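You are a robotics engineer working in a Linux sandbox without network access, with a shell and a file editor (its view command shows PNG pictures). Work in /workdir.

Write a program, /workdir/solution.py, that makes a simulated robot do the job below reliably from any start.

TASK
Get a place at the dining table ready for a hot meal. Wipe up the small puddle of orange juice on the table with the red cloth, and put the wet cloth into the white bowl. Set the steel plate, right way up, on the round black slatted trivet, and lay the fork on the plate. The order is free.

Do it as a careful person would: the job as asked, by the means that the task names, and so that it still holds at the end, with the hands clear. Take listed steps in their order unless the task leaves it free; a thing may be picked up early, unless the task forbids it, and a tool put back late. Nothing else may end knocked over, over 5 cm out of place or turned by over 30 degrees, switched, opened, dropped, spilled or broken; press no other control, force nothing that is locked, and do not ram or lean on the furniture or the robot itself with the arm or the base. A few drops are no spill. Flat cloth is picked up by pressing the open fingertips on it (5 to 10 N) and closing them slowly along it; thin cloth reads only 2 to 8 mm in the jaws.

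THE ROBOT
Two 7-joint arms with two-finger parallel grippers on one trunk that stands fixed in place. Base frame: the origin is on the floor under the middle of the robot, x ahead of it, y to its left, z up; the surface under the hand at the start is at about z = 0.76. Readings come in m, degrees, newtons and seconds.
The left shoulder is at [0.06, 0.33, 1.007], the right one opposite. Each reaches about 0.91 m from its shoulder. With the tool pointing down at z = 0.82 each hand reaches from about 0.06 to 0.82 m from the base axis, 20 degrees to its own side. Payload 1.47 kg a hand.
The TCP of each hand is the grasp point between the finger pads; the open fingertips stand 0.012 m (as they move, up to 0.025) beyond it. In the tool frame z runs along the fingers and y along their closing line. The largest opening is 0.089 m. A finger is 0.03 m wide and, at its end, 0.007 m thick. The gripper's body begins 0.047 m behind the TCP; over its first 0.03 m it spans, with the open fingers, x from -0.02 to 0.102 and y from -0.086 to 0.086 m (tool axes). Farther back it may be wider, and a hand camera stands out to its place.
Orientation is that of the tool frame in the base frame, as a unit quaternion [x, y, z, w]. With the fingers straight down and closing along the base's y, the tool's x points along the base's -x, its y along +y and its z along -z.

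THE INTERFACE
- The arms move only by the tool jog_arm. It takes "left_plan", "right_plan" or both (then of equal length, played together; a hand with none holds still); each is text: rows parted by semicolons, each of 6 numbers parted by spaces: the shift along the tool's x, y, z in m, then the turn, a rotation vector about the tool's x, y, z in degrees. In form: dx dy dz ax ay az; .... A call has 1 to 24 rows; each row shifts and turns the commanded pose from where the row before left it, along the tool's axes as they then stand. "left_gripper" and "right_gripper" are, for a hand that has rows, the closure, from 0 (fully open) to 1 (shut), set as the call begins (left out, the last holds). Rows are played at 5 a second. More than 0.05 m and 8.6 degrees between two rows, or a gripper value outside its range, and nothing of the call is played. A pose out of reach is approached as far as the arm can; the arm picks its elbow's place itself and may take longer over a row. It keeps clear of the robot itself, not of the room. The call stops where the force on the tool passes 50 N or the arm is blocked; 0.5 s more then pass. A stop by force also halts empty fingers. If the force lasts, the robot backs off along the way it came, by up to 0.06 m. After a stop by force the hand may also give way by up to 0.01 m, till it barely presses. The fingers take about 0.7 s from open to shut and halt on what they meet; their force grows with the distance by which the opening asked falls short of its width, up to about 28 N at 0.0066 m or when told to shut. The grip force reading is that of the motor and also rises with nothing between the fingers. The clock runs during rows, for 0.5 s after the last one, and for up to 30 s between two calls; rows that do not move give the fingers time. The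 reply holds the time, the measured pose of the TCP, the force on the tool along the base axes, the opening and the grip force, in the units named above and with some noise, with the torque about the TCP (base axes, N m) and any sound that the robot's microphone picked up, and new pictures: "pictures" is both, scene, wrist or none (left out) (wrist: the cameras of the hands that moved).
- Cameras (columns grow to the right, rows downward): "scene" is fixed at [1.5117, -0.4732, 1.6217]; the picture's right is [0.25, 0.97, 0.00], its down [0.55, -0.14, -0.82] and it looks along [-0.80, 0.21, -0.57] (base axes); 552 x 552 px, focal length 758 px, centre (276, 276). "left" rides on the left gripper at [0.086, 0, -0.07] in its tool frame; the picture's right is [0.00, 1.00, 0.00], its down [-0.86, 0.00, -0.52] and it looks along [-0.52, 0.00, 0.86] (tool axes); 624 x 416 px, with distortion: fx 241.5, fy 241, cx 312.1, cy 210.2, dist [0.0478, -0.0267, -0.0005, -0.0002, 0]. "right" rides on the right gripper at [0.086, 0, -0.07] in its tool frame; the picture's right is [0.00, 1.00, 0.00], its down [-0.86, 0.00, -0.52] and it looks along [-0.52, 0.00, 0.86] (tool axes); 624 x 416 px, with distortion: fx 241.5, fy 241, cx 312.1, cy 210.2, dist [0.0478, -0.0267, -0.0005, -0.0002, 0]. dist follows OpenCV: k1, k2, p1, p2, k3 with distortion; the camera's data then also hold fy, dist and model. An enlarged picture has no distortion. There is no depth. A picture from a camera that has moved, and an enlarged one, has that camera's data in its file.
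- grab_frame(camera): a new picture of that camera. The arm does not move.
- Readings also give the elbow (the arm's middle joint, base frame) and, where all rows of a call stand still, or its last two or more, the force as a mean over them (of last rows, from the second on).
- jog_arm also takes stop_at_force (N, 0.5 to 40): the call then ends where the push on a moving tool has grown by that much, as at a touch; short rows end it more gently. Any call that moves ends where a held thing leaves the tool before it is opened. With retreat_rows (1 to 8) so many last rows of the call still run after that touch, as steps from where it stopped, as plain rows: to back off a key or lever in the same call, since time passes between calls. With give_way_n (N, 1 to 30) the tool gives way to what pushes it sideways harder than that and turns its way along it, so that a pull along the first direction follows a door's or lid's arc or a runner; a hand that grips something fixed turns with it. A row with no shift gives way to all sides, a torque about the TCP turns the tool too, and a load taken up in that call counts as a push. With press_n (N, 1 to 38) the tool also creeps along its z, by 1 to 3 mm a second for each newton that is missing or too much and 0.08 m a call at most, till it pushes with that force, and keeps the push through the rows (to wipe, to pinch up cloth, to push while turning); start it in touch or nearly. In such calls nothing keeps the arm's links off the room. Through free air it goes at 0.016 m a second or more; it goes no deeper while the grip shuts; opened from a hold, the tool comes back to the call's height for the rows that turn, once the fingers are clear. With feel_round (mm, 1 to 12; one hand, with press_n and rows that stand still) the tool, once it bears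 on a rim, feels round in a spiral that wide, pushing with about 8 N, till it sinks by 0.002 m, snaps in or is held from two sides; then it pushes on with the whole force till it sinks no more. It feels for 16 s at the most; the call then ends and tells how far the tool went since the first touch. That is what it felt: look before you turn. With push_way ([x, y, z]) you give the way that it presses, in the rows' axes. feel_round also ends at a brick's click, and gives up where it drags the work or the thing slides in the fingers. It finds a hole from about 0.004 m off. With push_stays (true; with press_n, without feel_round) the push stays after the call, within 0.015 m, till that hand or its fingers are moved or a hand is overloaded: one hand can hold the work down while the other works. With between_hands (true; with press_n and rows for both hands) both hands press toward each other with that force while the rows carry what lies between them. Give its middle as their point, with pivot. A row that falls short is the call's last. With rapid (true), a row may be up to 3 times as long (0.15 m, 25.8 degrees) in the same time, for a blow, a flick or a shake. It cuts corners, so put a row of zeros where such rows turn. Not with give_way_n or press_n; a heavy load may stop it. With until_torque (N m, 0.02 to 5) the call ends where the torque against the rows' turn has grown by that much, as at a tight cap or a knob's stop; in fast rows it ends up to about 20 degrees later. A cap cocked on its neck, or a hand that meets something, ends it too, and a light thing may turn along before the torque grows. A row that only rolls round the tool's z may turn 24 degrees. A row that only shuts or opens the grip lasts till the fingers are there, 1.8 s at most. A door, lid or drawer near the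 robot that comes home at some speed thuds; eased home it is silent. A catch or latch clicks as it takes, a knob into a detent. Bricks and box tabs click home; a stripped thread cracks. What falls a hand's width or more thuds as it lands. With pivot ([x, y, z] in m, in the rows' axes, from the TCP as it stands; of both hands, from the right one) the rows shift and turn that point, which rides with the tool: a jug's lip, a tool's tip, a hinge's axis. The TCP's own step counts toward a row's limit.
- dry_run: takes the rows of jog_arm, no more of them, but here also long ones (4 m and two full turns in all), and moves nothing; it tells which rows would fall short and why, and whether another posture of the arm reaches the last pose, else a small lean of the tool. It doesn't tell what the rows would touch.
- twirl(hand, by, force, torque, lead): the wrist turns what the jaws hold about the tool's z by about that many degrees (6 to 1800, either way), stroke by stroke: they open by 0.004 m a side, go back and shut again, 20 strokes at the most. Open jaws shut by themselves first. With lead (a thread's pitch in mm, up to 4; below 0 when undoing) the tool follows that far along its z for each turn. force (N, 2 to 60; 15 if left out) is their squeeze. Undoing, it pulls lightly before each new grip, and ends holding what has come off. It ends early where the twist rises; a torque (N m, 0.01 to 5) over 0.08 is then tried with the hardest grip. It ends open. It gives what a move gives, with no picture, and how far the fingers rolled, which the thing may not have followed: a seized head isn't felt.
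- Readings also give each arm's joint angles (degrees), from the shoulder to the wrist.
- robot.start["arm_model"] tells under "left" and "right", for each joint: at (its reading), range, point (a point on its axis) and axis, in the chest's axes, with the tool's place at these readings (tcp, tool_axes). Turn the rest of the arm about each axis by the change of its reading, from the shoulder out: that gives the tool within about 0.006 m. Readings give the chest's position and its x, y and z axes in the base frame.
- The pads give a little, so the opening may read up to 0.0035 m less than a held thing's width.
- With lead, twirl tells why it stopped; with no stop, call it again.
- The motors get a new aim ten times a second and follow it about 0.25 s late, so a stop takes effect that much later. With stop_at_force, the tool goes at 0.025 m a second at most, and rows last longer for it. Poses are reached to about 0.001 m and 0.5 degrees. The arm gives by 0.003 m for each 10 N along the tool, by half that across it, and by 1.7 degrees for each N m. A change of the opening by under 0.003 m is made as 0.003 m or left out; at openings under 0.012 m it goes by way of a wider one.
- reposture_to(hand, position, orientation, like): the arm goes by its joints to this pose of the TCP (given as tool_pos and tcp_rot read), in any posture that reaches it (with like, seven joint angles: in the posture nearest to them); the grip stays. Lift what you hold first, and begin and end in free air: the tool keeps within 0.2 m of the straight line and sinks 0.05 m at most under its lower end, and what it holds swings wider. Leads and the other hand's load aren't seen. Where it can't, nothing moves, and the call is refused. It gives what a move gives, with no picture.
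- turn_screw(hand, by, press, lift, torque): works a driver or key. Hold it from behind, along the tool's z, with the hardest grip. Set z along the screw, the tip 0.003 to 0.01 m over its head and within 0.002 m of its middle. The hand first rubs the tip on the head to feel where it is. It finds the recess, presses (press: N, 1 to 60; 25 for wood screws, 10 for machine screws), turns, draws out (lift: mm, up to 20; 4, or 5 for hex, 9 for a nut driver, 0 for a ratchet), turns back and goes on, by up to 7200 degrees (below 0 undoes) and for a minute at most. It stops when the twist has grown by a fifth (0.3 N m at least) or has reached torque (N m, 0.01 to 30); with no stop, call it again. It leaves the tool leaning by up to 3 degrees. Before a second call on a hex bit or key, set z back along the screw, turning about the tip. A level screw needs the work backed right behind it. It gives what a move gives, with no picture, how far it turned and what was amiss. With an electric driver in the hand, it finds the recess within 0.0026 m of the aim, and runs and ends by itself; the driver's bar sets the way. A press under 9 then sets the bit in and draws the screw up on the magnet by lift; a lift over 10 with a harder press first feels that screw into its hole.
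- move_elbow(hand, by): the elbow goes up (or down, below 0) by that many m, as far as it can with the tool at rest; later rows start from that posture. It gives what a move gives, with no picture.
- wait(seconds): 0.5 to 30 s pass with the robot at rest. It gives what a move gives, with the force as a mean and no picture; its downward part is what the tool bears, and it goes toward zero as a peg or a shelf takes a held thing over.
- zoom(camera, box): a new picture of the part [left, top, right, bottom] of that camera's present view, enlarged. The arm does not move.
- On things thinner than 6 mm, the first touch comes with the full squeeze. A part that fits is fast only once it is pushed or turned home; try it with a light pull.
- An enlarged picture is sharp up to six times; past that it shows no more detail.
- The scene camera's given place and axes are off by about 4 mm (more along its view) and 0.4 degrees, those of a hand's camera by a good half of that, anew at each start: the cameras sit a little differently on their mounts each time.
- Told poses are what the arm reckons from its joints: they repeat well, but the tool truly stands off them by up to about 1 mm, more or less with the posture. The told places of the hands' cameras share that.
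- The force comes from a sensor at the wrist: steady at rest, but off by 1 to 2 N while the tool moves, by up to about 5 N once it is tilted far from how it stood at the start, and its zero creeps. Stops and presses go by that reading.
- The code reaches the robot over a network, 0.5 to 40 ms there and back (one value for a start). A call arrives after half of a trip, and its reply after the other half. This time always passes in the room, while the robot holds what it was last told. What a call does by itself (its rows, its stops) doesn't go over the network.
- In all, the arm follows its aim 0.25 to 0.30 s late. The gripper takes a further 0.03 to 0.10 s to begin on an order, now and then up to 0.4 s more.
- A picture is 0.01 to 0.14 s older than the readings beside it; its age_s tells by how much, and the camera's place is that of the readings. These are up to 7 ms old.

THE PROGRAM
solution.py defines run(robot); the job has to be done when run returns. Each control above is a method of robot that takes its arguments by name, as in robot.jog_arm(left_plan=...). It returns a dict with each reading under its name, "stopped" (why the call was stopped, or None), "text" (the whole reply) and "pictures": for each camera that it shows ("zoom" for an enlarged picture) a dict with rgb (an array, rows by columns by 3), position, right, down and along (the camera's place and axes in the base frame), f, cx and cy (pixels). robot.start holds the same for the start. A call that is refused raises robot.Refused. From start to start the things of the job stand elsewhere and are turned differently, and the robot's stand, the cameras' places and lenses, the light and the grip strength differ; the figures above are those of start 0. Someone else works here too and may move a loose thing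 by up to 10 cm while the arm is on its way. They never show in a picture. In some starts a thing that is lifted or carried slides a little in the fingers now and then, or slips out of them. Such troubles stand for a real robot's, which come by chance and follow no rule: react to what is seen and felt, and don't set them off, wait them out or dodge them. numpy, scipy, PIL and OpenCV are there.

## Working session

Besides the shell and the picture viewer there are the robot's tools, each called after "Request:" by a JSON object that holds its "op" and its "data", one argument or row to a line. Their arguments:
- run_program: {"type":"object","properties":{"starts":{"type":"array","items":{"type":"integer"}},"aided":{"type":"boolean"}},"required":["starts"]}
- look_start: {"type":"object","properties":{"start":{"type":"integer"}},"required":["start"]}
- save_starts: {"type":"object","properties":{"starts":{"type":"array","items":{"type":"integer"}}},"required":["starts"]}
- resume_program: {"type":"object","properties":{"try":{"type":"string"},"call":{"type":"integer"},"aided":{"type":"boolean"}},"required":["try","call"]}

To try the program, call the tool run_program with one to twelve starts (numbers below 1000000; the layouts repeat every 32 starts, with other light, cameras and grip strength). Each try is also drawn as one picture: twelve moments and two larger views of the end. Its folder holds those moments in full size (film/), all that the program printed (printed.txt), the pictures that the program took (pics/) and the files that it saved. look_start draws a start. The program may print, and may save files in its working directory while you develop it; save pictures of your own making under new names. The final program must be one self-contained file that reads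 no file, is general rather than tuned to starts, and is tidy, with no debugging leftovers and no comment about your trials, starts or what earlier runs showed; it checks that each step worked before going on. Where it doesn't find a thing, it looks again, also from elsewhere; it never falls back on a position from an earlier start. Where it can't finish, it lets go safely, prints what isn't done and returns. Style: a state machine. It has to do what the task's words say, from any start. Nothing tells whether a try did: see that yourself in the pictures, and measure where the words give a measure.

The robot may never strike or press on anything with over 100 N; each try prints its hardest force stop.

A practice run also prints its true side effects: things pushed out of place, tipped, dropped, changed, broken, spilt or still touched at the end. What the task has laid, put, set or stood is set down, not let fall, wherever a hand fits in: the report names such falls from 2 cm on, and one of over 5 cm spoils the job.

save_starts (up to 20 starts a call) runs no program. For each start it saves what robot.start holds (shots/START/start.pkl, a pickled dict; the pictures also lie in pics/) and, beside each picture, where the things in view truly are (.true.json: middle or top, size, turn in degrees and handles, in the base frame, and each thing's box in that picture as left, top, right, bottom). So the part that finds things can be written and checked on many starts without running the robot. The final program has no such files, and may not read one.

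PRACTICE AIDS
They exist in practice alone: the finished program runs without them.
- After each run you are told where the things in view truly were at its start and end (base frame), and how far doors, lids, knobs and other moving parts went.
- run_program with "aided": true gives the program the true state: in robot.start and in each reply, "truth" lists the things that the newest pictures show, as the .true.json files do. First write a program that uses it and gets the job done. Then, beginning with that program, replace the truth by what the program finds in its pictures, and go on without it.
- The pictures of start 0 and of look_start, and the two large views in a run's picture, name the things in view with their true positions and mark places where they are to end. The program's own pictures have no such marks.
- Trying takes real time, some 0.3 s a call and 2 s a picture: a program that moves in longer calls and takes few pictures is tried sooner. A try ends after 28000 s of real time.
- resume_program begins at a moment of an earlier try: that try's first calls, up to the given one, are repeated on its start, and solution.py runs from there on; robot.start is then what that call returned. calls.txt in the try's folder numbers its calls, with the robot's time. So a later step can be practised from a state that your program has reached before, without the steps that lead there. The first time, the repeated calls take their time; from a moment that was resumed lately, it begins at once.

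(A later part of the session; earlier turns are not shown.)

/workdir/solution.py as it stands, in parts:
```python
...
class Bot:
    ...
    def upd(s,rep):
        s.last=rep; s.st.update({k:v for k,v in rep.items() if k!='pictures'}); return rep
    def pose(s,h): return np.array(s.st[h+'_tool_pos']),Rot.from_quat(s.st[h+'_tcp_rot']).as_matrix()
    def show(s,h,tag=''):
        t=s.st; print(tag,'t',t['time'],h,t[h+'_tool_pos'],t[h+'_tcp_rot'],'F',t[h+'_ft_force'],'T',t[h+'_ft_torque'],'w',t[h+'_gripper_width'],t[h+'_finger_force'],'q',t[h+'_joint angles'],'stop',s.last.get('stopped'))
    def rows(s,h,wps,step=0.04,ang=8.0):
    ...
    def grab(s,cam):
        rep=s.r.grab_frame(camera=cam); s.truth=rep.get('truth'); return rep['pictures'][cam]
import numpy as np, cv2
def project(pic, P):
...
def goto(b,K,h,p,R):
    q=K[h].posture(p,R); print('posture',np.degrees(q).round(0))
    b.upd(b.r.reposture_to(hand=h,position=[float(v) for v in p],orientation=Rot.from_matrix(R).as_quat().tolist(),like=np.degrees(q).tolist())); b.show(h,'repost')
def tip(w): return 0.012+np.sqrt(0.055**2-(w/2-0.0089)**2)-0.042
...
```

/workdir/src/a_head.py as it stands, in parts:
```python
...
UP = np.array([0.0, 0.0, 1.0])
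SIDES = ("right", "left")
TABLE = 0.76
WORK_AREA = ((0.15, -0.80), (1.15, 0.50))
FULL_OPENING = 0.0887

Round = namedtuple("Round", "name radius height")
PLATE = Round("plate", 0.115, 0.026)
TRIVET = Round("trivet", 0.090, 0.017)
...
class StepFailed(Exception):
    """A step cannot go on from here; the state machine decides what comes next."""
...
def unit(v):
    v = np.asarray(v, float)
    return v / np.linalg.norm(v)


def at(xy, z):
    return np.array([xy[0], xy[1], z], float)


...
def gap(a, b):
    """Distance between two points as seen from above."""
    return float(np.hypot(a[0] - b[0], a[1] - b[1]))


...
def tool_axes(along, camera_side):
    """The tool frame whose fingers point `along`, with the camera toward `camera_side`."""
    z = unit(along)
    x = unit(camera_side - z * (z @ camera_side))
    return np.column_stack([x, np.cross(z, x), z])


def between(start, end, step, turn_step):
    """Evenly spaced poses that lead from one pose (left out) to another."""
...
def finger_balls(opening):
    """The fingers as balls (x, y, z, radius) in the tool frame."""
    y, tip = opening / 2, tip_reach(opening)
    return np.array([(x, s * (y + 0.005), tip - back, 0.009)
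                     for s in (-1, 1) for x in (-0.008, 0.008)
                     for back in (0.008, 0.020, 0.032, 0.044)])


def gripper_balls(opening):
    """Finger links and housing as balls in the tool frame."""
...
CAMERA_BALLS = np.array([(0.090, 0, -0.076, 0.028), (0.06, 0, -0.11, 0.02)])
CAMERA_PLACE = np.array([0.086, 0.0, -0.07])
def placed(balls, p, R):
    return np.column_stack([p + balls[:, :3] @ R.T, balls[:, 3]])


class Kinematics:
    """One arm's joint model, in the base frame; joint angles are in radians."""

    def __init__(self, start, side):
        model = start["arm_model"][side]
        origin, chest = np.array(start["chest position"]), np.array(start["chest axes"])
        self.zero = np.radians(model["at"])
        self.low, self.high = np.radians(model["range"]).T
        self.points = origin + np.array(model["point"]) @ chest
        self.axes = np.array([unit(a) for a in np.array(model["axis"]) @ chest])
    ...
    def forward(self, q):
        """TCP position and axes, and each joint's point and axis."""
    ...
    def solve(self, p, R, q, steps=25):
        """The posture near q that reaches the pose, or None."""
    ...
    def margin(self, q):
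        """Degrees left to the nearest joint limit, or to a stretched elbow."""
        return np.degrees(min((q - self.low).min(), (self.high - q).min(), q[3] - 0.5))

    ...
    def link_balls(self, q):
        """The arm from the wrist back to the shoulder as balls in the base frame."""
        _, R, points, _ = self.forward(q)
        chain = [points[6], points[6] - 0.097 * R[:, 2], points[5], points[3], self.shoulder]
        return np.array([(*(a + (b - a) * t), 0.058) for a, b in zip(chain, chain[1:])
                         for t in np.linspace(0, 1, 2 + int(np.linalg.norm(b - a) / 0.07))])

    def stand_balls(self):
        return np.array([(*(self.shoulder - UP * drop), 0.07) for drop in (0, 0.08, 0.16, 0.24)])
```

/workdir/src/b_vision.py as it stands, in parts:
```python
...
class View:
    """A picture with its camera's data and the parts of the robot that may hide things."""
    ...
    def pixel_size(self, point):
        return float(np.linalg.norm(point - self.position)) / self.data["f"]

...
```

```bash
cd /workdir; cat > src/d_robot.py <<'E'

# ---------------------------------------------------------------- moving and looking

class Hand:
    """One arm with its gripper and camera."""

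    def __init__(self, rig, side):
        self.rig, self.side = rig, side
        self.model = Kinematics(rig.robot.start, side)

    def reading(self, name):
        return self.rig.readings[f"{self.side}_{name}"]

    @property
    def pose(self):
        return np.array(self.reading("tool_pos")), Rot.from_quat(self.reading("tcp_rot")).as_matrix()

    @property
    def joints(self):
        return np.radians(self.reading("joint angles"))

    @property
    def opening(self):
        return float(self.reading("gripper_width"))

    def outward(self, point):
        """The level direction from this arm's shoulder to a point."""
        return unit(at(point[:2] - self.model.shoulder[:2], 0.0))

    def leaning(self, point, lean):
        """Fingers down but leaning away from the shoulder, with the camera on the far side."""
        out, lean = self.outward(point), np.radians(lean)
        return tool_axes(out * np.sin(lean) - UP * np.cos(lean), out)

    def posture(self, p, R):
        q = self.model.posture(p, R)
        return q if q is not None and self.allows(q) else None

    def allows(self, q):
        return self.model.margin(q) > 6 and np.degrees(q[1]) < SHOULDER_DIP[self.side]

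    def follow(self, poses, q):
        """The postures in which the arm would pass through the poses from q, or None."""
        postures, last = [], self.model.forward(q)[:2]
        for pose in poses:
            for p, R in between(last, pose, 0.05, 15):
                q = self.model.solve(p, R, q)
                if q is None or not self.allows(q):
                    return None
                postures.append(q)
            last = pose
        return postures

    def jog(self, rows, opening=None, **options):
        """Play rows; returns why they were stopped, or None."""
        if opening is not None:
            options[f"{self.side}_gripper"] = float(np.clip(1 - opening / FULL_OPENING, 0, 1))
        for i in range(0, len(rows), 24):
            plan = "; ".join(" ".join(f"{v:.5f}" for v in row) for row in rows[i:i + 24])
            stopped = self.rig.call("jog_arm", **{f"{self.side}_plan": plan}, **options)["stopped"]
            if stopped:
                return stopped
        return None

    def rows(self, poses, step):
        rows, last = [], self.pose
        for pose in poses:
            for p, R in between(last, pose, step, min(8.0, 300 * step)):
                swing = Rot.from_matrix(last[1].T @ R).as_rotvec(degrees=True)
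                rows.append(np.r_[last[1].T @ (p - last[0]), swing])
                last = p, R
        return rows

    def go(self, *poses, step=0.035, opening=None, **options):
        """Move through the poses in straight lines; the last one has to be reached."""
        stopped = self.jog(self.rows(poses, step), opening, **options)
        if stopped:
            raise StepFailed(f"the {self.side} arm was {stopped}")
        (p, R), (goal, goal_axes) = self.pose, poses[-1]
        miss = np.linalg.norm(p - goal) + 0.1 * Rot.from_matrix(R.T @ goal_axes).magnitude()
        if miss > (0.04 if "press_n" in options else 0.015):
            raise StepFailed(f"the {self.side} arm fell short of its aim")

    def feel(self, *poses, force, step=0.005, opening=None):
        """Move slowly through the poses until the push reaches `force`; True if it did."""
        stopped = self.jog(self.rows(poses, step), opening, stop_at_force=force)
        if stopped and "as much as was asked" not in stopped:
            raise StepFailed(f"the {self.side} arm was {stopped}")
        return bool(stopped)

    def shift(self, by, **options):
        p, R = self.pose
        self.go((p + by, R), **options)

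    def grip(self, opening, rows=3):
        self.jog([np.zeros(6)] * rows, opening)

    def aloft(self, p, R):
        """A pose at travelling height from which the arm can go straight to the given one."""
        for back in np.arange(0.0, 0.25, 0.04):
            high = at(p - back * self.outward(p), max(p[2], TRAVEL_HEIGHT))
            q = self.posture(high, R)
            if q is not None and self.follow([(p, R)], q):
                return high, q
        return None, None

    def rise(self):
        p, R = self.pose
        if p[2] < TRAVEL_HEIGHT - 0.01:
            high, _ = self.aloft(p, R)
            high = at(p - 0.1 * self.outward(p), TRAVEL_HEIGHT) if high is None else high
            first = at(p + 0.1 * (high - p), max(p[2], TABLE + 0.13))
            self.jog(self.rows([(first, R), (high, R)], 0.035))

    def travel(self, p, R, opening=None):
        """Take the empty hand to a pose well above the table, from wherever it is."""
        here, axes = self.pose
        near = gap(here, p) < 0.15 and Rot.from_matrix(axes.T @ R).magnitude() < 0.7
        if not (near and here[2] > TABLE + 0.11 and self.follow([(p, R)], self.joints)):
            high, q = self.aloft(p, R)
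            if high is None:
                raise StepFailed(f"the {self.side} arm has no way to its aim")
            self.rise()
            reply = self.rig.call("reposture_to", hand=self.side, position=high.tolist(),
                                  orientation=Rot.from_matrix(R).as_quat().tolist(),
                                  like=np.degrees(q).tolist())
            if reply["stopped"]:
                raise StepFailed(f"the {self.side} arm was {reply['stopped']}")
        self.go((p, R), opening=opening)

    def park(self):
        """Wait high on the arm's own side, with the camera on the table."""
        side = np.sign(self.model.shoulder[1])
        p = np.array([0.42, 0.34 * side, TABLE + 0.39])
        R = tool_axes([0.35, -0.3 * side, -0.9], np.array([1.0, 0.0, 0.0]))
        if np.linalg.norm(self.pose[0] - p) > 0.02:
            self.travel(p, R, opening=0.015)

    def viewpoint(self, target, distance):
        """A pose whose camera looks as steeply as it can at a point, clear of the fingers."""
        for lean in (14, 5, 24, -5, 34, -15, 44, 54):
            R = self.leaning(target, lean)
            p = target - distance * (R @ unit([-0.26, 0.0, 0.97])) - R @ CAMERA_PLACE
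            q = self.posture(p, R)
            if q is not None and self.model.margin(q) > 25 and self.aloft(p, R)[0] is not None:
                return p, R
        return None

    def balls(self, with_camera=True):
        p, R = self.pose
        parts = [placed(finger_balls(self.opening), p, R), placed(gripper_balls(self.opening), p, R),
                 self.model.stand_balls(), self.model.link_balls(self.joints)]
        return np.vstack(parts + [placed(CAMERA_BALLS, p, R)] * with_camera)


class Rig:
    """The robot: its two hands, its cameras and its newest readings."""

    def __init__(self, robot):
        self.robot = robot
        self.readings = dict(robot.start)
        self.hands = {side: Hand(self, side) for side in SIDES}

    def call(self, name, **arguments):
        try:
            reply = getattr(self.robot, name)(**arguments)
        except self.robot.Refused as refusal:
            raise StepFailed(f"{name} was refused: {refusal}") from refusal
        self.readings.update(reply)
        return reply

    def other(self, hand):
        return self.hands[SIDES[1 - SIDES.index(hand.side)]]

    def view(self, picture, camera):
        return View(picture, np.vstack([h.balls(h.side != camera) for h in self.hands.values()]))

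    def look(self, camera):
        return self.view(self.call("grab_frame", camera=camera)["pictures"][camera], camera)

    def look_all(self):
        return [self.look(camera) for camera in (*SIDES, "scene")]

    def zoom(self, camera, wide, point, reach):
        """An enlarged picture of what lies within `reach` of a point of the wide view."""
        half = max(reach / wide.pixel_size(point), 45.0)
        size = np.array(wide.rgb.shape[1::-1])
        half = min(half, size.min() / 2 - 1)
        middle = np.clip(wide.project(point), half, size - half)
        box = [int(v) for v in (*(middle - half), *(middle + half))]
        return self.view(self.call("zoom", camera=camera, box=box)["pictures"]["zoom"], camera)

E
python3 - <<'E'
p='/workdir/src/a_head.py'; s=open(p).read()
s=s.replace('''FULL_OPENING = 0.0887
''','''FULL_OPENING = 0.0887
TRAVEL_HEIGHT = TABLE + 0.30                # above the chair backs
SHOULDER_DIP = {"right": 85, "left": 60}    # the left upper arm has a chair back to clear
''')
open(p,'w').write(s)
E
cat src/*.py > solution.py; cat >> solution.py <<'E'
def run(robot):
    import pickle
    rig=Rig(robot); out=[]
    for h in rig.hands.values(): h.park()
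    views=rig.look_all(); out.append(('park',views))
    T={t['name']:t for t in robot.start['truth']}
    f=np.array(T['fork']['centre']); cl=np.array(T['red cloth']['centre'])
    spoon=np.array([0.531,-0.708,0.768]) if cl[1]<-0.4 else np.array([0.926,cl[1]-0.224,0.768])
    for name,c in (('fork',f),('spoon',spoon)):
        z=rig.zoom('scene',views[2],c,0.12); out.append((name+' scene',z,c))
        h=min(rig.hands.values(),key=lambda h:gap(h.model.shoulder,c))
        h.travel(*h.viewpoint(c,0.24),opening=0.06)
        w=rig.look(h.side); out.append((name+' wrist',w,c))
        out.append((name+' wzoom',rig.zoom(h.side,w,c,0.12),c))
        h.park()
    def pack(v): return [pack(x) for x in v] if isinstance(v,list) else (v.data,v.balls)
    pickle.dump(([(o[0],pack(o[1]),*o[2:]) for o in out],T),open('data.pkl','wb'))
E
```

```text
(no output)
```

Request:
{"op": "run_program", "data": {
  "starts": [5,7,8,14,21,31,15,119],
  "aided": true
}}

```text
start 5: the program ran to its end; ended at 26 s after 23 calls; force stops 0; side effects: none; picture: runs/010_start5/film.png
truly, at the start (base frame, m): red cloth middle [0.677, -0.536, 0.773], its own corners [[0.733, -0.408, 0.763], [0.609, -0.495, 0.766], [0.572, -0.561, 0.783], [0.79, -0.505, 0.781]], 51% lying open; cereal bowl middle [0.396, -0.452, 0.794], turned -135.0 degrees; steel plate middle [0.347, -0.12, 0.774], turned -135.0 degrees; trivet middle [0.523, 0.071, 0.769], turned -135.0 degrees; fork middle [0.526, -0.16, 0.771], turned -139.0 degrees; spoon middle [0.531, -0.708, 0.768], turned 45.0 degrees
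truly, at the end (base frame, m): red cloth middle [0.677, -0.536, 0.773], its own corners [[0.733, -0.408, 0.763], [0.609, -0.495, 0.766], [0.572, -0.561, 0.783], [0.79, -0.505, 0.781]], 51% lying open; cereal bowl middle [0.396, -0.452, 0.794], turned -135.0 degrees; steel plate middle [0.347, -0.12, 0.774], turned -135.0 degrees; trivet middle [0.523, 0.071, 0.769], turned -135.0 degrees; fork middle [0.526, -0.16, 0.771], turned -139.0 degrees

start 7: the program ran to its end; ended at 26 s after 24 calls; force stops 0; side effects: none; picture: runs/010_start7/film.png
truly, at the start (base frame, m): red cloth middle [0.908, -0.101, 0.773], its own corners [[0.857, 0.03, 0.763], [0.831, -0.119, 0.766], [0.851, -0.193, 0.783], [0.966, 0.001, 0.781]], 51% lying open; cereal bowl middle [0.65, -0.24, 0.794], turned -90.0 degrees; steel plate middle [0.413, -0.126, 0.774], turned -132.0 degrees; trivet middle [0.37, 0.22, 0.769], turned -90.0 degrees; fork middle [0.572, 0.168, 0.771], turned -13.0 degrees; lid middle [0.749, 0.324, 0.771], turned -44.0 degrees
truly, at the end (base frame, m): red cloth middle [0.908, -0.101, 0.773], its own corners [[0.857, 0.03, 0.763], [0.831, -0.119, 0.766], [0.851, -0.193, 0.783], [0.966, 0.001, 0.781]], 51% lying open; cereal bowl middle [0.65, -0.24, 0.794], turned -90.0 degrees; steel plate middle [0.413, -0.126, 0.774], turned -132.0 degrees; trivet middle [0.37, 0.22, 0.769], turned -90.0 degrees; fork middle [0.572, 0.168, 0.771], turned -13.0 degrees

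start 8: the program ran to its end; ended at 28 s after 23 calls; force stops 0; side effects: none; picture: runs/010_start8/film.png
truly, at the start (base frame, m): red cloth middle [0.908, -0.151, 0.773], its own corners [[0.857, -0.02, 0.763], [0.831, -0.169, 0.766], [0.851, -0.242, 0.783], [0.966, -0.049, 0.781]], 51% lying open; cereal bowl middle [0.65, -0.29, 0.794], turned -90.0 degrees; steel plate middle [0.384, -0.139, 0.774], turned -9.0 degrees; trivet middle [0.37, 0.17, 0.769], turned -90.0 degrees; fork middle [0.67, 0.15, 0.771], turned -90.0 degrees
truly, at the end (base frame, m): red cloth middle [0.908, -0.151, 0.773], its own corners [[0.857, -0.02, 0.763], [0.831, -0.169, 0.766], [0.851, -0.242, 0.783], [0.966, -0.049, 0.781]], 51% lying open; cereal bowl middle [0.65, -0.29, 0.794], turned -90.0 degrees; steel plate middle [0.384, -0.139, 0.774], turned -9.0 degrees; trivet middle [0.37, 0.17, 0.769], turned -90.0 degrees; fork middle [0.67, 0.15, 0.771], turned -90.0 degrees

start 14: the program ran to its end; ended at 30 s after 24 calls; force stops 0; side effects: none; picture: runs/010_start14/film.png
truly, at the start (base frame, m): red cloth middle [0.908, -0.151, 0.773], its own corners [[0.857, -0.02, 0.763], [0.831, -0.169, 0.766], [0.851, -0.243, 0.783], [0.966, -0.049, 0.781]], 51% lying open; cereal bowl middle [0.65, -0.29, 0.794], turned -90.0 degrees; steel plate middle [0.395, -0.115, 0.774], turned -73.0 degrees; trivet middle [0.37, 0.17, 0.769], turned -90.0 degrees; fork middle [0.742, 0.095, 0.771], turned 160.0 degrees
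truly, at the end (base frame, m): red cloth middle [0.908, -0.151, 0.773], its own corners [[0.857, -0.02, 0.763], [0.831, -0.169, 0.766], [0.851, -0.243, 0.783], [0.966, -0.049, 0.781]], 51% lying open; cereal bowl middle [0.65, -0.29, 0.794], turned -90.0 degrees; steel plate middle [0.395, -0.115, 0.774], turned -73.0 degrees; trivet middle [0.37, 0.17, 0.769], turned -90.0 degrees; fork middle [0.742, 0.095, 0.771], turned 160.0 degrees

start 21: the program ran to its end; ended at 27 s after 23 calls; force stops 0; side effects: none; picture: runs/010_start21/film.png
truly, at the start (base frame, m): red cloth middle [0.677, -0.536, 0.773], its own corners [[0.733, -0.408, 0.763], [0.609, -0.495, 0.766], [0.572, -0.561, 0.783], [0.79, -0.505, 0.781]], 51% lying open; cereal bowl middle [0.396, -0.452, 0.794], turned -135.0 degrees; steel plate middle [0.309, -0.204, 0.774], turned 30.0 degrees; trivet middle [0.523, 0.071, 0.769], turned -135.0 degrees; fork middle [0.609, -0.21, 0.771], turned 48.0 degrees; spoon middle [0.531, -0.708, 0.768], turned 45.0 degrees
truly, at the end (base frame, m): red cloth middle [0.677, -0.536, 0.773], its own corners [[0.733, -0.408, 0.763], [0.609, -0.495, 0.766], [0.572, -0.561, 0.783], [0.79, -0.505, 0.781]], 51% lying open; cereal bowl middle [0.396, -0.452, 0.794], turned -135.0 degrees; steel plate middle [0.309, -0.204, 0.774], turned 30.0 degrees; trivet middle [0.523, 0.071, 0.769], turned -135.0 degrees; fork middle [0.609, -0.21, 0.771], turned 48.0 degrees

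start 31: the program ran to its end; ended at 30 s after 23 calls; force stops 0; side effects: none; picture: runs/010_start31/film.png
truly, at the start (base frame, m): red cloth middle [0.908, -0.201, 0.773], its own corners [[0.857, -0.07, 0.763], [0.831, -0.219, 0.766], [0.851, -0.293, 0.783], [0.966, -0.099, 0.781]], 51% lying open; cereal bowl middle [0.65, -0.34, 0.794], turned -90.0 degrees; steel plate middle [0.412, -0.254, 0.774], turned -72.0 degrees; trivet middle [0.37, 0.12, 0.769], turned -90.0 degrees; fork middle [0.775, 0.055, 0.771], turned -150.0 degrees
truly, at the end (base frame, m): red cloth middle [0.908, -0.201, 0.773], its own corners [[0.857, -0.07, 0.763], [0.831, -0.219, 0.766], [0.851, -0.293, 0.783], [0.966, -0.099, 0.781]], 51% lying open; cereal bowl middle [0.65, -0.34, 0.794], turned -90.0 degrees; steel plate middle [0.412, -0.254, 0.774], turned -72.0 degrees; trivet middle [0.37, 0.12, 0.769], turned -90.0 degrees; fork middle [0.775, 0.055, 0.771], turned -150.0 degrees

start 15: the program ran to its end; ended at 29 s after 24 calls; force stops 0; side effects: none; picture: runs/010_start15/film.png
truly, at the start (base frame, m): red cloth middle [0.908, -0.151, 0.773], its own corners [[0.857, -0.02, 0.763], [0.831, -0.169, 0.766], [0.851, -0.243, 0.783], [0.966, -0.049, 0.781]], 51% lying open; cereal bowl middle [0.65, -0.29, 0.794], turned -90.0 degrees; steel plate middle [0.418, -0.205, 0.774], turned 69.0 degrees; trivet middle [0.37, 0.17, 0.769], turned -90.0 degrees; fork middle [0.605, -0.04, 0.771], turned -89.0 degrees
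truly, at the end (base frame, m): red cloth middle [0.908, -0.151, 0.773], its own corners [[0.857, -0.02, 0.763], [0.831, -0.169, 0.766], [0.851, -0.243, 0.783], [0.966, -0.049, 0.781]], 51% lying open; cereal bowl middle [0.65, -0.29, 0.794], turned -90.0 degrees; steel plate middle [0.418, -0.205, 0.774], turned 69.0 degrees; trivet middle [0.37, 0.17, 0.769], turned -90.0 degrees; fork middle [0.605, -0.04, 0.771], turned -89.0 degrees

start 119: the program ran to its end; ended at 29 s after 23 calls; force stops 0; side effects: none; picture: runs/010_start119/film.png
truly, at the start (base frame, m): red cloth middle [0.908, -0.201, 0.773], its own corners [[0.857, -0.07, 0.763], [0.831, -0.219, 0.766], [0.851, -0.293, 0.783], [0.966, -0.099, 0.781]], 51% lying open; cereal bowl middle [0.65, -0.34, 0.794], turned -90.0 degrees; steel plate middle [0.402, -0.21, 0.774], turned 71.0 degrees; trivet middle [0.37, 0.12, 0.769], turned -90.0 degrees; fork middle [0.602, -0.003, 0.771], turned -111.0 degrees
truly, at the end (base frame, m): red cloth middle [0.908, -0.201, 0.773], its own corners [[0.857, -0.07, 0.763], [0.831, -0.219, 0.766], [0.851, -0.293, 0.783], [0.966, -0.099, 0.781]], 51% lying open; cereal bowl middle [0.65, -0.34, 0.794], turned -90.0 degrees; steel plate middle [0.402, -0.21, 0.774], turned 71.0 degrees; trivet middle [0.37, 0.12, 0.769], turned -90.0 degrees; fork middle [0.602, -0.003, 0.771], turned -111.0 degrees
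```

```bash
cd /workdir && wc -l src/*.py && cat src/a_head.py
```

```text
  183 src/a_head.py
  214 src/b_vision.py
   41 src/c_fork.py
  192 src/d_robot.py
  630 total
"""Get a place at the dining table ready for a hot meal.

The steel plate goes on the trivet and the fork on the plate; the puddle is wiped up with
the red cloth, which then goes into the bowl.  A state machine runs these steps.  Each step
looks just before it acts and again afterwards, and is repeated if it has not worked.
Lengths are in metres, in the robot's base frame; angles are in degrees unless noted.
"""
from collections import Counter, namedtuple

import cv2
import numpy as np
from scipy import ndimage, signal
from scipy.spatial.transform import Rotation as Rot

UP = np.array([0.0, 0.0, 1.0])
SIDES = ("right", "left")
TABLE = 0.76
WORK_AREA = ((0.15, -0.80), (1.15, 0.50))
FULL_OPENING = 0.0887
TRAVEL_HEIGHT = TABLE + 0.30                # above the chair backs
SHOULDER_DIP = {"right": 85, "left": 60}    # the left upper arm has a chair back to clear

Round = namedtuple("Round", "name radius height")
PLATE = Round("plate", 0.115, 0.026)
TRIVET = Round("trivet", 0.090, 0.017)
BOWL = Round("bowl", 0.074, 0.067)
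FORK_LENGTH = 0.195


class StepFailed(Exception):
    """A step cannot go on from here; the state machine decides what comes next."""


# ---------------------------------------------------------------- geometry

def unit(v):
    v = np.asarray(v, float)
    return v / np.linalg.norm(v)


def at(xy, z):
    return np.array([xy[0], xy[1], z], float)


def heading(angle):
    """The level unit vector at this angle from the base's x."""
    return np.array([np.cos(np.radians(angle)), np.sin(np.radians(angle)), 0.0])


def bearing(v):
    return np.degrees(np.arctan2(v[1], v[0]))


def gap(a, b):
    """Distance between two points as seen from above."""
    return float(np.hypot(a[0] - b[0], a[1] - b[1]))


def turn(axis, angle):
    return Rot.from_rotvec(unit(axis) * np.radians(angle)).as_matrix()


def tool_axes(along, camera_side):
    """The tool frame whose fingers point `along`, with the camera toward `camera_side`."""
    z = unit(along)
    x = unit(camera_side - z * (z @ camera_side))
    return np.column_stack([x, np.cross(z, x), z])


def between(start, end, step, turn_step):
    """Evenly spaced poses that lead from one pose (left out) to another."""
    (p0, R0), (p1, R1) = start, end
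    swing = Rot.from_matrix(R0.T @ R1).as_rotvec()
    n = int(np.ceil(max(np.linalg.norm(p1 - p0) / step,
                        np.degrees(np.linalg.norm(swing)) / turn_step, 1.0)))
    return [(p0 + (p1 - p0) * i / n, R0 @ Rot.from_rotvec(swing * i / n).as_matrix())
            for i in range(1, n + 1)]


# ---------------------------------------------------------------- the robot's shape

def tip_reach(opening):
    """How far the fingertips stand beyond the TCP; they swing on a 55 mm link."""
    return float(np.sqrt(0.055 ** 2 - (opening / 2 - 0.0089) ** 2)) - 0.030


def finger_balls(opening):
    """The fingers as balls (x, y, z, radius) in the tool frame."""
    y, tip = opening / 2, tip_reach(opening)
    return np.array([(x, s * (y + 0.005), tip - back, 0.009)
                     for s in (-1, 1) for x in (-0.008, 0.008)
                     for back in (0.008, 0.020, 0.032, 0.044)])


def gripper_balls(opening):
    """Finger links and housing as balls in the tool frame."""
    y, tip = opening / 2, tip_reach(opening)
    links = [(x, s * (y + out), tip - back, r) for s in (-1, 1) for x in (-0.008, 0.008)
             for out, back, r in ((0.014, 0.046, 0.014), (0.022, 0.060, 0.015),
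                                  (0.034, 0.074, 0.016))]
    return np.array(links + [(0, -0.025, -0.088, 0.043), (0, 0.025, -0.088, 0.043),
                             (-0.015, 0, -0.12, 0.05)])


CAMERA_BALLS = np.array([(0.090, 0, -0.076, 0.028), (0.06, 0, -0.11, 0.02)])
CAMERA_PLACE = np.array([0.086, 0.0, -0.07])


def placed(balls, p, R):
    return np.column_stack([p + balls[:, :3] @ R.T, balls[:, 3]])


class Kinematics:
    """One arm's joint model, in the base frame; joint angles are in radians."""

    def __init__(self, start, side):
        model = start["arm_model"][side]
        origin, chest = np.array(start["chest position"]), np.array(start["chest axes"])
        self.zero = np.radians(model["at"])
        self.low, self.high = np.radians(model["range"]).T
        self.points = origin + np.array(model["point"]) @ chest
        self.axes = np.array([unit(a) for a in np.array(model["axis"]) @ chest])
        self.tcp = origin + np.array(model["tcp"]) @ chest
        self.tool = Rot.from_matrix((np.array(model["tool_axes"]) @ chest).T).as_matrix()
        self.shoulder = self.points[0]
        self.cross = np.array([np.cross(np.eye(3), a) for a in self.axes])

    def forward(self, q):
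        """TCP position and axes, and each joint's point and axis."""
        d = (q - self.zero)[:, None, None]
        turns = np.eye(3) + np.sin(d) * self.cross + (1 - np.cos(d)) * (self.cross @ self.cross)
        R, t = np.eye(3), np.zeros(3)
        points, axes = np.empty((7, 3)), np.empty((7, 3))
        for i in range(7):
            points[i], axes[i] = R @ self.points[i] + t, R @ self.axes[i]
            R = R @ turns[i]
            t = points[i] - R @ self.points[i]
        return R @ self.tcp + t, R @ self.tool, points, axes

    def solve(self, p, R, q, steps=25):
        """The posture near q that reaches the pose, or None."""
        for _ in range(steps):
            p0, R0, points, axes = self.forward(q)
            error = np.r_[p - p0, 0.3 * Rot.from_matrix(R @ R0.T).as_rotvec()]
            size = np.linalg.norm(error)
            if size < 5e-4:
                return q
            J = np.vstack([np.cross(axes, p0 - points).T, 0.3 * axes.T])
            step = J.T @ np.linalg.solve(J @ J.T + (1e-5 + 0.02 * size) * np.eye(6), error)
            q = q + step * min(1.0, 0.5 / np.abs(step).max())
        return None

    def margin(self, q):
        """Degrees left to the nearest joint limit, or to a stretched elbow."""
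        return np.degrees(min((q - self.low).min(), (self.high - q).min(), q[3] - 0.5))

    def posture(self, p, R):
        """An elbow-up posture for the pose that is clear of the joint limits, or None."""
        wrist = p - 0.2 * R[:, 2] - self.shoulder
        reach = np.hypot(wrist[0], wrist[1])
        if np.linalg.norm(wrist) > 0.74:
            return None
        q = np.array([np.arctan2(wrist[1], wrist[0]) * self.axes[0][2], 2.2 * reach - 0.75,
                      0.0, 2.9 - 2.5 * reach, 0.0, 1.0, 0.0])
        _, R0, _, axes = self.forward(q)
        roll = Rot.from_matrix(R @ R0.T).as_quat(canonical=True)
        q[6] = 2 * np.arctan2(roll[:3] @ axes[6], roll[3])
        q = self.solve(p, R, q, steps=40)
        if q is None:
            return None
        q = (q + np.pi) % (2 * np.pi) - np.pi
        return q if self.margin(q) > 10 else None

    def link_balls(self, q):
        """The arm from the wrist back to the shoulder as balls in the base frame."""
        _, R, points, _ = self.forward(q)
        chain = [points[6], points[6] - 0.097 * R[:, 2], points[5], points[3], self.shoulder]
        return np.array([(*(a + (b - a) * t), 0.058) for a, b in zip(chain, chain[1:])
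                         for t in np.linspace(0, 1, 2 + int(np.linalg.norm(b - a) / 0.07))])

    def stand_balls(self):
        return np.array([(*(self.shoulder - UP * drop), 0.07) for drop in (0, 0.08, 0.16, 0.24)])
```

```bash
cd /workdir && cat src/b_vision.py src/c_fork.py
```

```text
# ---------------------------------------------------------------- pictures

class View:
    """A picture with its camera's data and the parts of the robot that may hide things."""

    def __init__(self, picture, robot_balls):
        self.data = picture
        self.balls = robot_balls
        self.position = np.array(picture["position"], float)
        self.axes = np.array([picture["right"], picture["down"], picture["along"]], float)
        self.rgb = np.asarray(picture["rgb"])[..., :3].astype(np.float32)
        points = Grid(*WORK_AREA, 0.008).points(TABLE)
        colours = self.sample(points)[self.sees(points)]
        if len(colours) < 30:
            colours = self.rgb.reshape(-1, 3)
        level = colours.min(axis=1)
        self.rgb /= np.median(colours[level >= np.percentile(level, 60)], axis=0) + 1e-3

    def project(self, points):
        """Pixel coordinates; points behind or far beside the camera come out negative."""
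        c = self.data
        local = (np.asarray(points, float) - self.position) @ self.axes.T
        depth = np.maximum(local[..., 2], 1e-6)
        x, y = local[..., 0] / depth, local[..., 1] / depth
        outside = x * x + y * y > 2.6
        x, y = np.where(outside, 0.0, x), np.where(outside, 0.0, y)
        if c.get("dist") is not None:
            k1, k2, p1, p2, k3 = c["dist"]
            r2 = x * x + y * y
            gain = 1 + r2 * (k1 + r2 * (k2 + r2 * k3))
            x, y = (x * gain + 2 * p1 * x * y + p2 * (r2 + 2 * x * x),
                    y * gain + 2 * p2 * x * y + p1 * (r2 + 2 * y * y))
        pixels = np.stack([c["cx"] + c["f"] * x, c["cy"] + c.get("fy", c["f"]) * y], axis=-1)
        return np.where(outside[..., None], -100.0, pixels)

    def sees(self, points):
        """Which points lie in the picture, with no part of the robot in front of them."""
        pixels = self.project(points)
        size = np.array(self.rgb.shape[1::-1])
        seen = ((pixels > 2) & (pixels < size - 2)).all(axis=-1)
        rays = np.asarray(points, float) - self.position
        lengths = np.linalg.norm(rays, axis=-1)
        for ball in self.balls:
            to_ball = ball[:3] - self.position
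            tangent = to_ball @ to_ball - (1.08 * ball[3]) ** 2
            if tangent > 0:
                along = rays @ to_ball / lengths
                seen &= (along < np.sqrt(tangent)) | (along > lengths)
        return seen

    def sample(self, points, blur=0.0):
        """Colours at a 2-D array of points, scaled so that the table top is about 1."""
        rgb = cv2.GaussianBlur(self.rgb, (0, 0), blur) if blur > 0.5 else self.rgb
        pixels = (self.project(points) - 0.5).astype(np.float32)
        return cv2.remap(rgb, pixels[..., 0], pixels[..., 1], cv2.INTER_LINEAR,
                         borderMode=cv2.BORDER_REPLICATE)

    def pixel_size(self, point):
        return float(np.linalg.norm(point - self.position)) / self.data["f"]

    def from_above(self, grid, z):
        """The picture laid out on a level plane: its colours, and which cells are seen."""
        points = grid.points(z)
        middle = points[grid.shape[0] // 2, grid.shape[1] // 2]
        rgb = self.sample(points, 0.4 * grid.cell / self.pixel_size(middle))
        coarse = self.sees(points[::3, ::3]).astype(np.uint8)
        seen = cv2.resize(coarse, grid.shape[::-1], interpolation=cv2.INTER_NEAREST)
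        return rgb, cv2.erode(seen, np.ones((3, 3), np.uint8)) > 0


class Grid:
    """Square cells over a part of the table; rows run along x and columns along y."""

    def __init__(self, low, high, cell):
        self.low, self.cell = np.array(low, float), cell
        self.shape = tuple(int(n) for n in np.ceil((np.array(high) - self.low) / cell))

    @classmethod
    def around(cls, point, reach, cell):
        return cls(np.array(point[:2]) - reach, np.array(point[:2]) + reach, cell)

    def place(self, cells):
        return self.low + np.asarray(cells) * self.cell

    def points(self, z):
        xy = self.place(np.moveaxis(np.indices(self.shape), 0, -1))
        return np.dstack([xy, np.full(self.shape, z)])

    def distance(self, point):
        return np.linalg.norm(self.points(0.0)[..., :2] - point[:2], axis=-1)

    def disc(self, radius):
        n = 2 * max(1, int(round(radius / self.cell))) + 1
        return cv2.getStructuringElement(cv2.MORPH_ELLIPSE, (n, n))

    def grow(self, mask, by):
        return cv2.dilate(mask.astype(np.uint8), self.disc(by)) > 0

    def shrink(self, mask, by):
        return cv2.erode(mask.astype(np.uint8), self.disc(by)) > 0


def is_table(rgb):
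    level = rgb.mean(axis=-1)
    return (level > 0.55) & (np.ptp(rgb, axis=-1) < 0.17 * level)


def is_red(rgb):
    r, g, b = np.moveaxis(rgb, -1, 0)
    return (r > 1.55 * g + 0.02) & (r > 1.55 * b + 0.02) & (g - b < 0.3 * (r - b))


def is_orange(rgb):
    r, g, b = np.moveaxis(rgb, -1, 0)
    return (r > 0.6) & (r - b > 0.2 * r) & (g - b > 0.25 * (r - b)) & (g - b < 0.75 * (r - b))


def patches(mask, grid, least_area):
    """The connected parts of a mask that are at least this large, each as a mask."""
    count, labels, stats, _ = cv2.connectedComponentsWithStats(mask.astype(np.uint8))
    return [labels == i for i in range(1, count)
            if stats[i, cv2.CC_STAT_AREA] * grid.cell ** 2 >= least_area]


def share(mask, within):
    return float((mask & within).sum()) / max(int(within.sum()), 1)


# ---------------------------------------------------------------- finding round things

def summed(image, kernel):
    return signal.fftconvolve(image, kernel, mode="same")


def rim_evidence(rgb, seen, radius, cell):
    """For each cell: how much of a circle round it is an edge, and how much of it is seen."""
    level = cv2.GaussianBlur(np.log(rgb.mean(axis=-1) + 0.1), (0, 0), 0.8)
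    slope = np.gradient(level, axis=0) + 1j * np.gradient(level, axis=1)
    edges = seen * slope ** 2 / (np.abs(slope) ** 2 + 0.02 ** 2)
    n = int(radius / cell) + 3
    spokes = np.add.outer(np.arange(-n, n + 1), 1j * np.arange(-n, n + 1))
    ring = np.exp(-0.5 * (np.abs(spokes) - radius / cell) ** 2)
    ring /= ring.sum()
    match = summed(edges, ring * np.exp(-2j * np.angle(spokes))).real
    return match, summed(seen.astype(float), ring)


def face_evidence(rgb, seen, thing, grid):
    """For each cell: how well the disc round it has the thing's shade."""
    level = rgb.mean(axis=-1)
    if thing is TRIVET:
        fits = level < 0.55
    else:
        fits = (level > (0.6 if thing is BOWL else 0.36)) | is_red(rgb)
    disc = grid.disc(0.9 * thing.radius).astype(float)
    return summed(1.0 * (fits & seen), disc) / (summed(1.0 * seen, disc) + 0.02 * disc.sum())


def find_round(views, thing, others=(), near=None, reach=0.13):
    """Where the views agree on a rim of the thing's size and height: (centre, score)."""
    grid = Grid(*WORK_AREA, 0.003) if near is None else Grid.around(near, reach + 0.13, 0.003)
    votes, weight = np.zeros(grid.shape), np.full(grid.shape, 0.3)
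    for view in views:
        rgb, seen = view.from_above(grid, TABLE + thing.height)
        match, visible = rim_evidence(rgb, seen, thing.radius, grid.cell)
        vote = match * np.clip(face_evidence(rgb, seen, thing, grid) / 0.7, 0, 1)
        votes += 0.8 * ndimage.maximum_filter(vote, size=5) + 0.2 * vote
        weight += visible
    score = votes / weight
    for centre, radius in others:
        score[grid.distance(centre) < radius + 0.3 * thing.radius] = 0
    if near is not None:
        score[grid.distance(near) > reach] = 0
    best = np.unravel_index(np.argmax(score), grid.shape)
    return grid.place(best), float(score[best])


# ---------------------------------------------------------------- finding cloth and puddle

Patch = namedtuple("Patch", "centre points area")


def as_patch(mask, grid):
    points = grid.place(np.argwhere(mask))
    return Patch(points.mean(axis=0), points, len(points) * grid.cell ** 2)


def find_cloth(view, grid):
    """The largest red patch that lies on the table, or None."""
    rgb, seen = view.from_above(grid, TABLE + 0.012)
    red = grid.shrink(grid.grow(is_red(rgb) & seen, 0.005), 0.005)
    table, found = is_table(rgb), []
    for mask in patches(red, grid, 0.003):
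        border = grid.grow(mask, 0.035) & ~grid.grow(mask, 0.015)
        if share(table, border & seen) > 0.5 and share(seen, border) > 0.35:
            found.append((as_patch(mask, grid), share(seen, border)))
    return max(found, key=lambda f: f[0].area, default=None)


def find_juice(view, grid, least_area):
    """The smooth orange patches that have bare table round them."""
    rgb, seen = view.from_above(grid, TABLE)
    orange = is_orange(rgb) & seen
    table, found = is_table(rgb), []
    for mask in patches(grid.shrink(grid.grow(orange, 0.006), 0.006), grid, least_area):
        mask = ndimage.binary_fill_holes(mask)
        patch = as_patch(mask, grid)
        border = grid.grow(mask, 0.025) & ~grid.grow(mask, 0.010) & seen
        smooth = share(rgb[..., 0] > 0.6, mask) > 0.95
        if patch.area < 0.008 and smooth and share(table, border) > 0.7:
            found.append(patch)
    return found


# ---------------------------------------------------------------- finding the fork

Stick = namedtuple("Stick", "centre axis length")


def stands_out(rgb, grid):
    """Relative contrast of narrow things against what lies round them, and that ground."""
    size = 2 * int(0.028 / grid.cell) + 1
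    ground = cv2.medianBlur(np.clip(rgb * 180, 0, 255).astype(np.uint8), size) / 180.0
    contrast = np.abs(rgb - ground).max(axis=-1) / (ground.mean(axis=-1) + 0.05)
    return contrast, ground


def find_sticks(view, grid):
    """Straight, narrow things on the bare table that are about as long as the fork."""
    rgb, seen = view.from_above(grid, TABLE + 0.006)
    contrast, ground = stands_out(rgb, grid)
    usable = seen & is_table(ground)
    odd = np.where(usable, np.clip((contrast - 0.04) / 0.10, 0, 1), 0.0)
    coarse = Grid(grid.low, grid.place(grid.shape), 2 * grid.cell)
    odd, usable = (cv2.resize(m.astype(np.float32), coarse.shape[::-1], interpolation=cv2.INTER_AREA)
                   for m in (odd, usable))
    n = int(0.135 / coarse.cell)
    x, y = (np.indices((2 * n + 1, 2 * n + 1)) - n) * coarse.cell
    angles, scores = np.arange(0, 180, 5), []
    clutter = np.maximum(odd, 0.5 * (1 - usable))
    for angle in angles:
        c, s, _ = heading(angle)
        along, across = np.abs(c * x + s * y), np.abs(c * y - s * x)
        body = (along < FORK_LENGTH / 2) * np.clip((0.0065 - across) / 0.003, 0, 1)
        halo = (along < 0.125) & (across < 0.030) & ((across > 0.018) | (along > 0.105))
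        scores.append(summed(odd, body / body.sum()) - summed(clutter, halo / halo.sum()))
    best, which = np.max(scores, axis=0), np.argmax(scores, axis=0)
    found = []
    while best.max() > 0.2 and len(found) < 4:
        cell = np.unravel_index(np.argmax(best), best.shape)
        found.append((Stick(coarse.place(cell), heading(angles[which[cell]])[:2], FORK_LENGTH), float(best[cell])))
        best[coarse.distance(found[-1][0].centre) < 0.1] = 0
    return found
```

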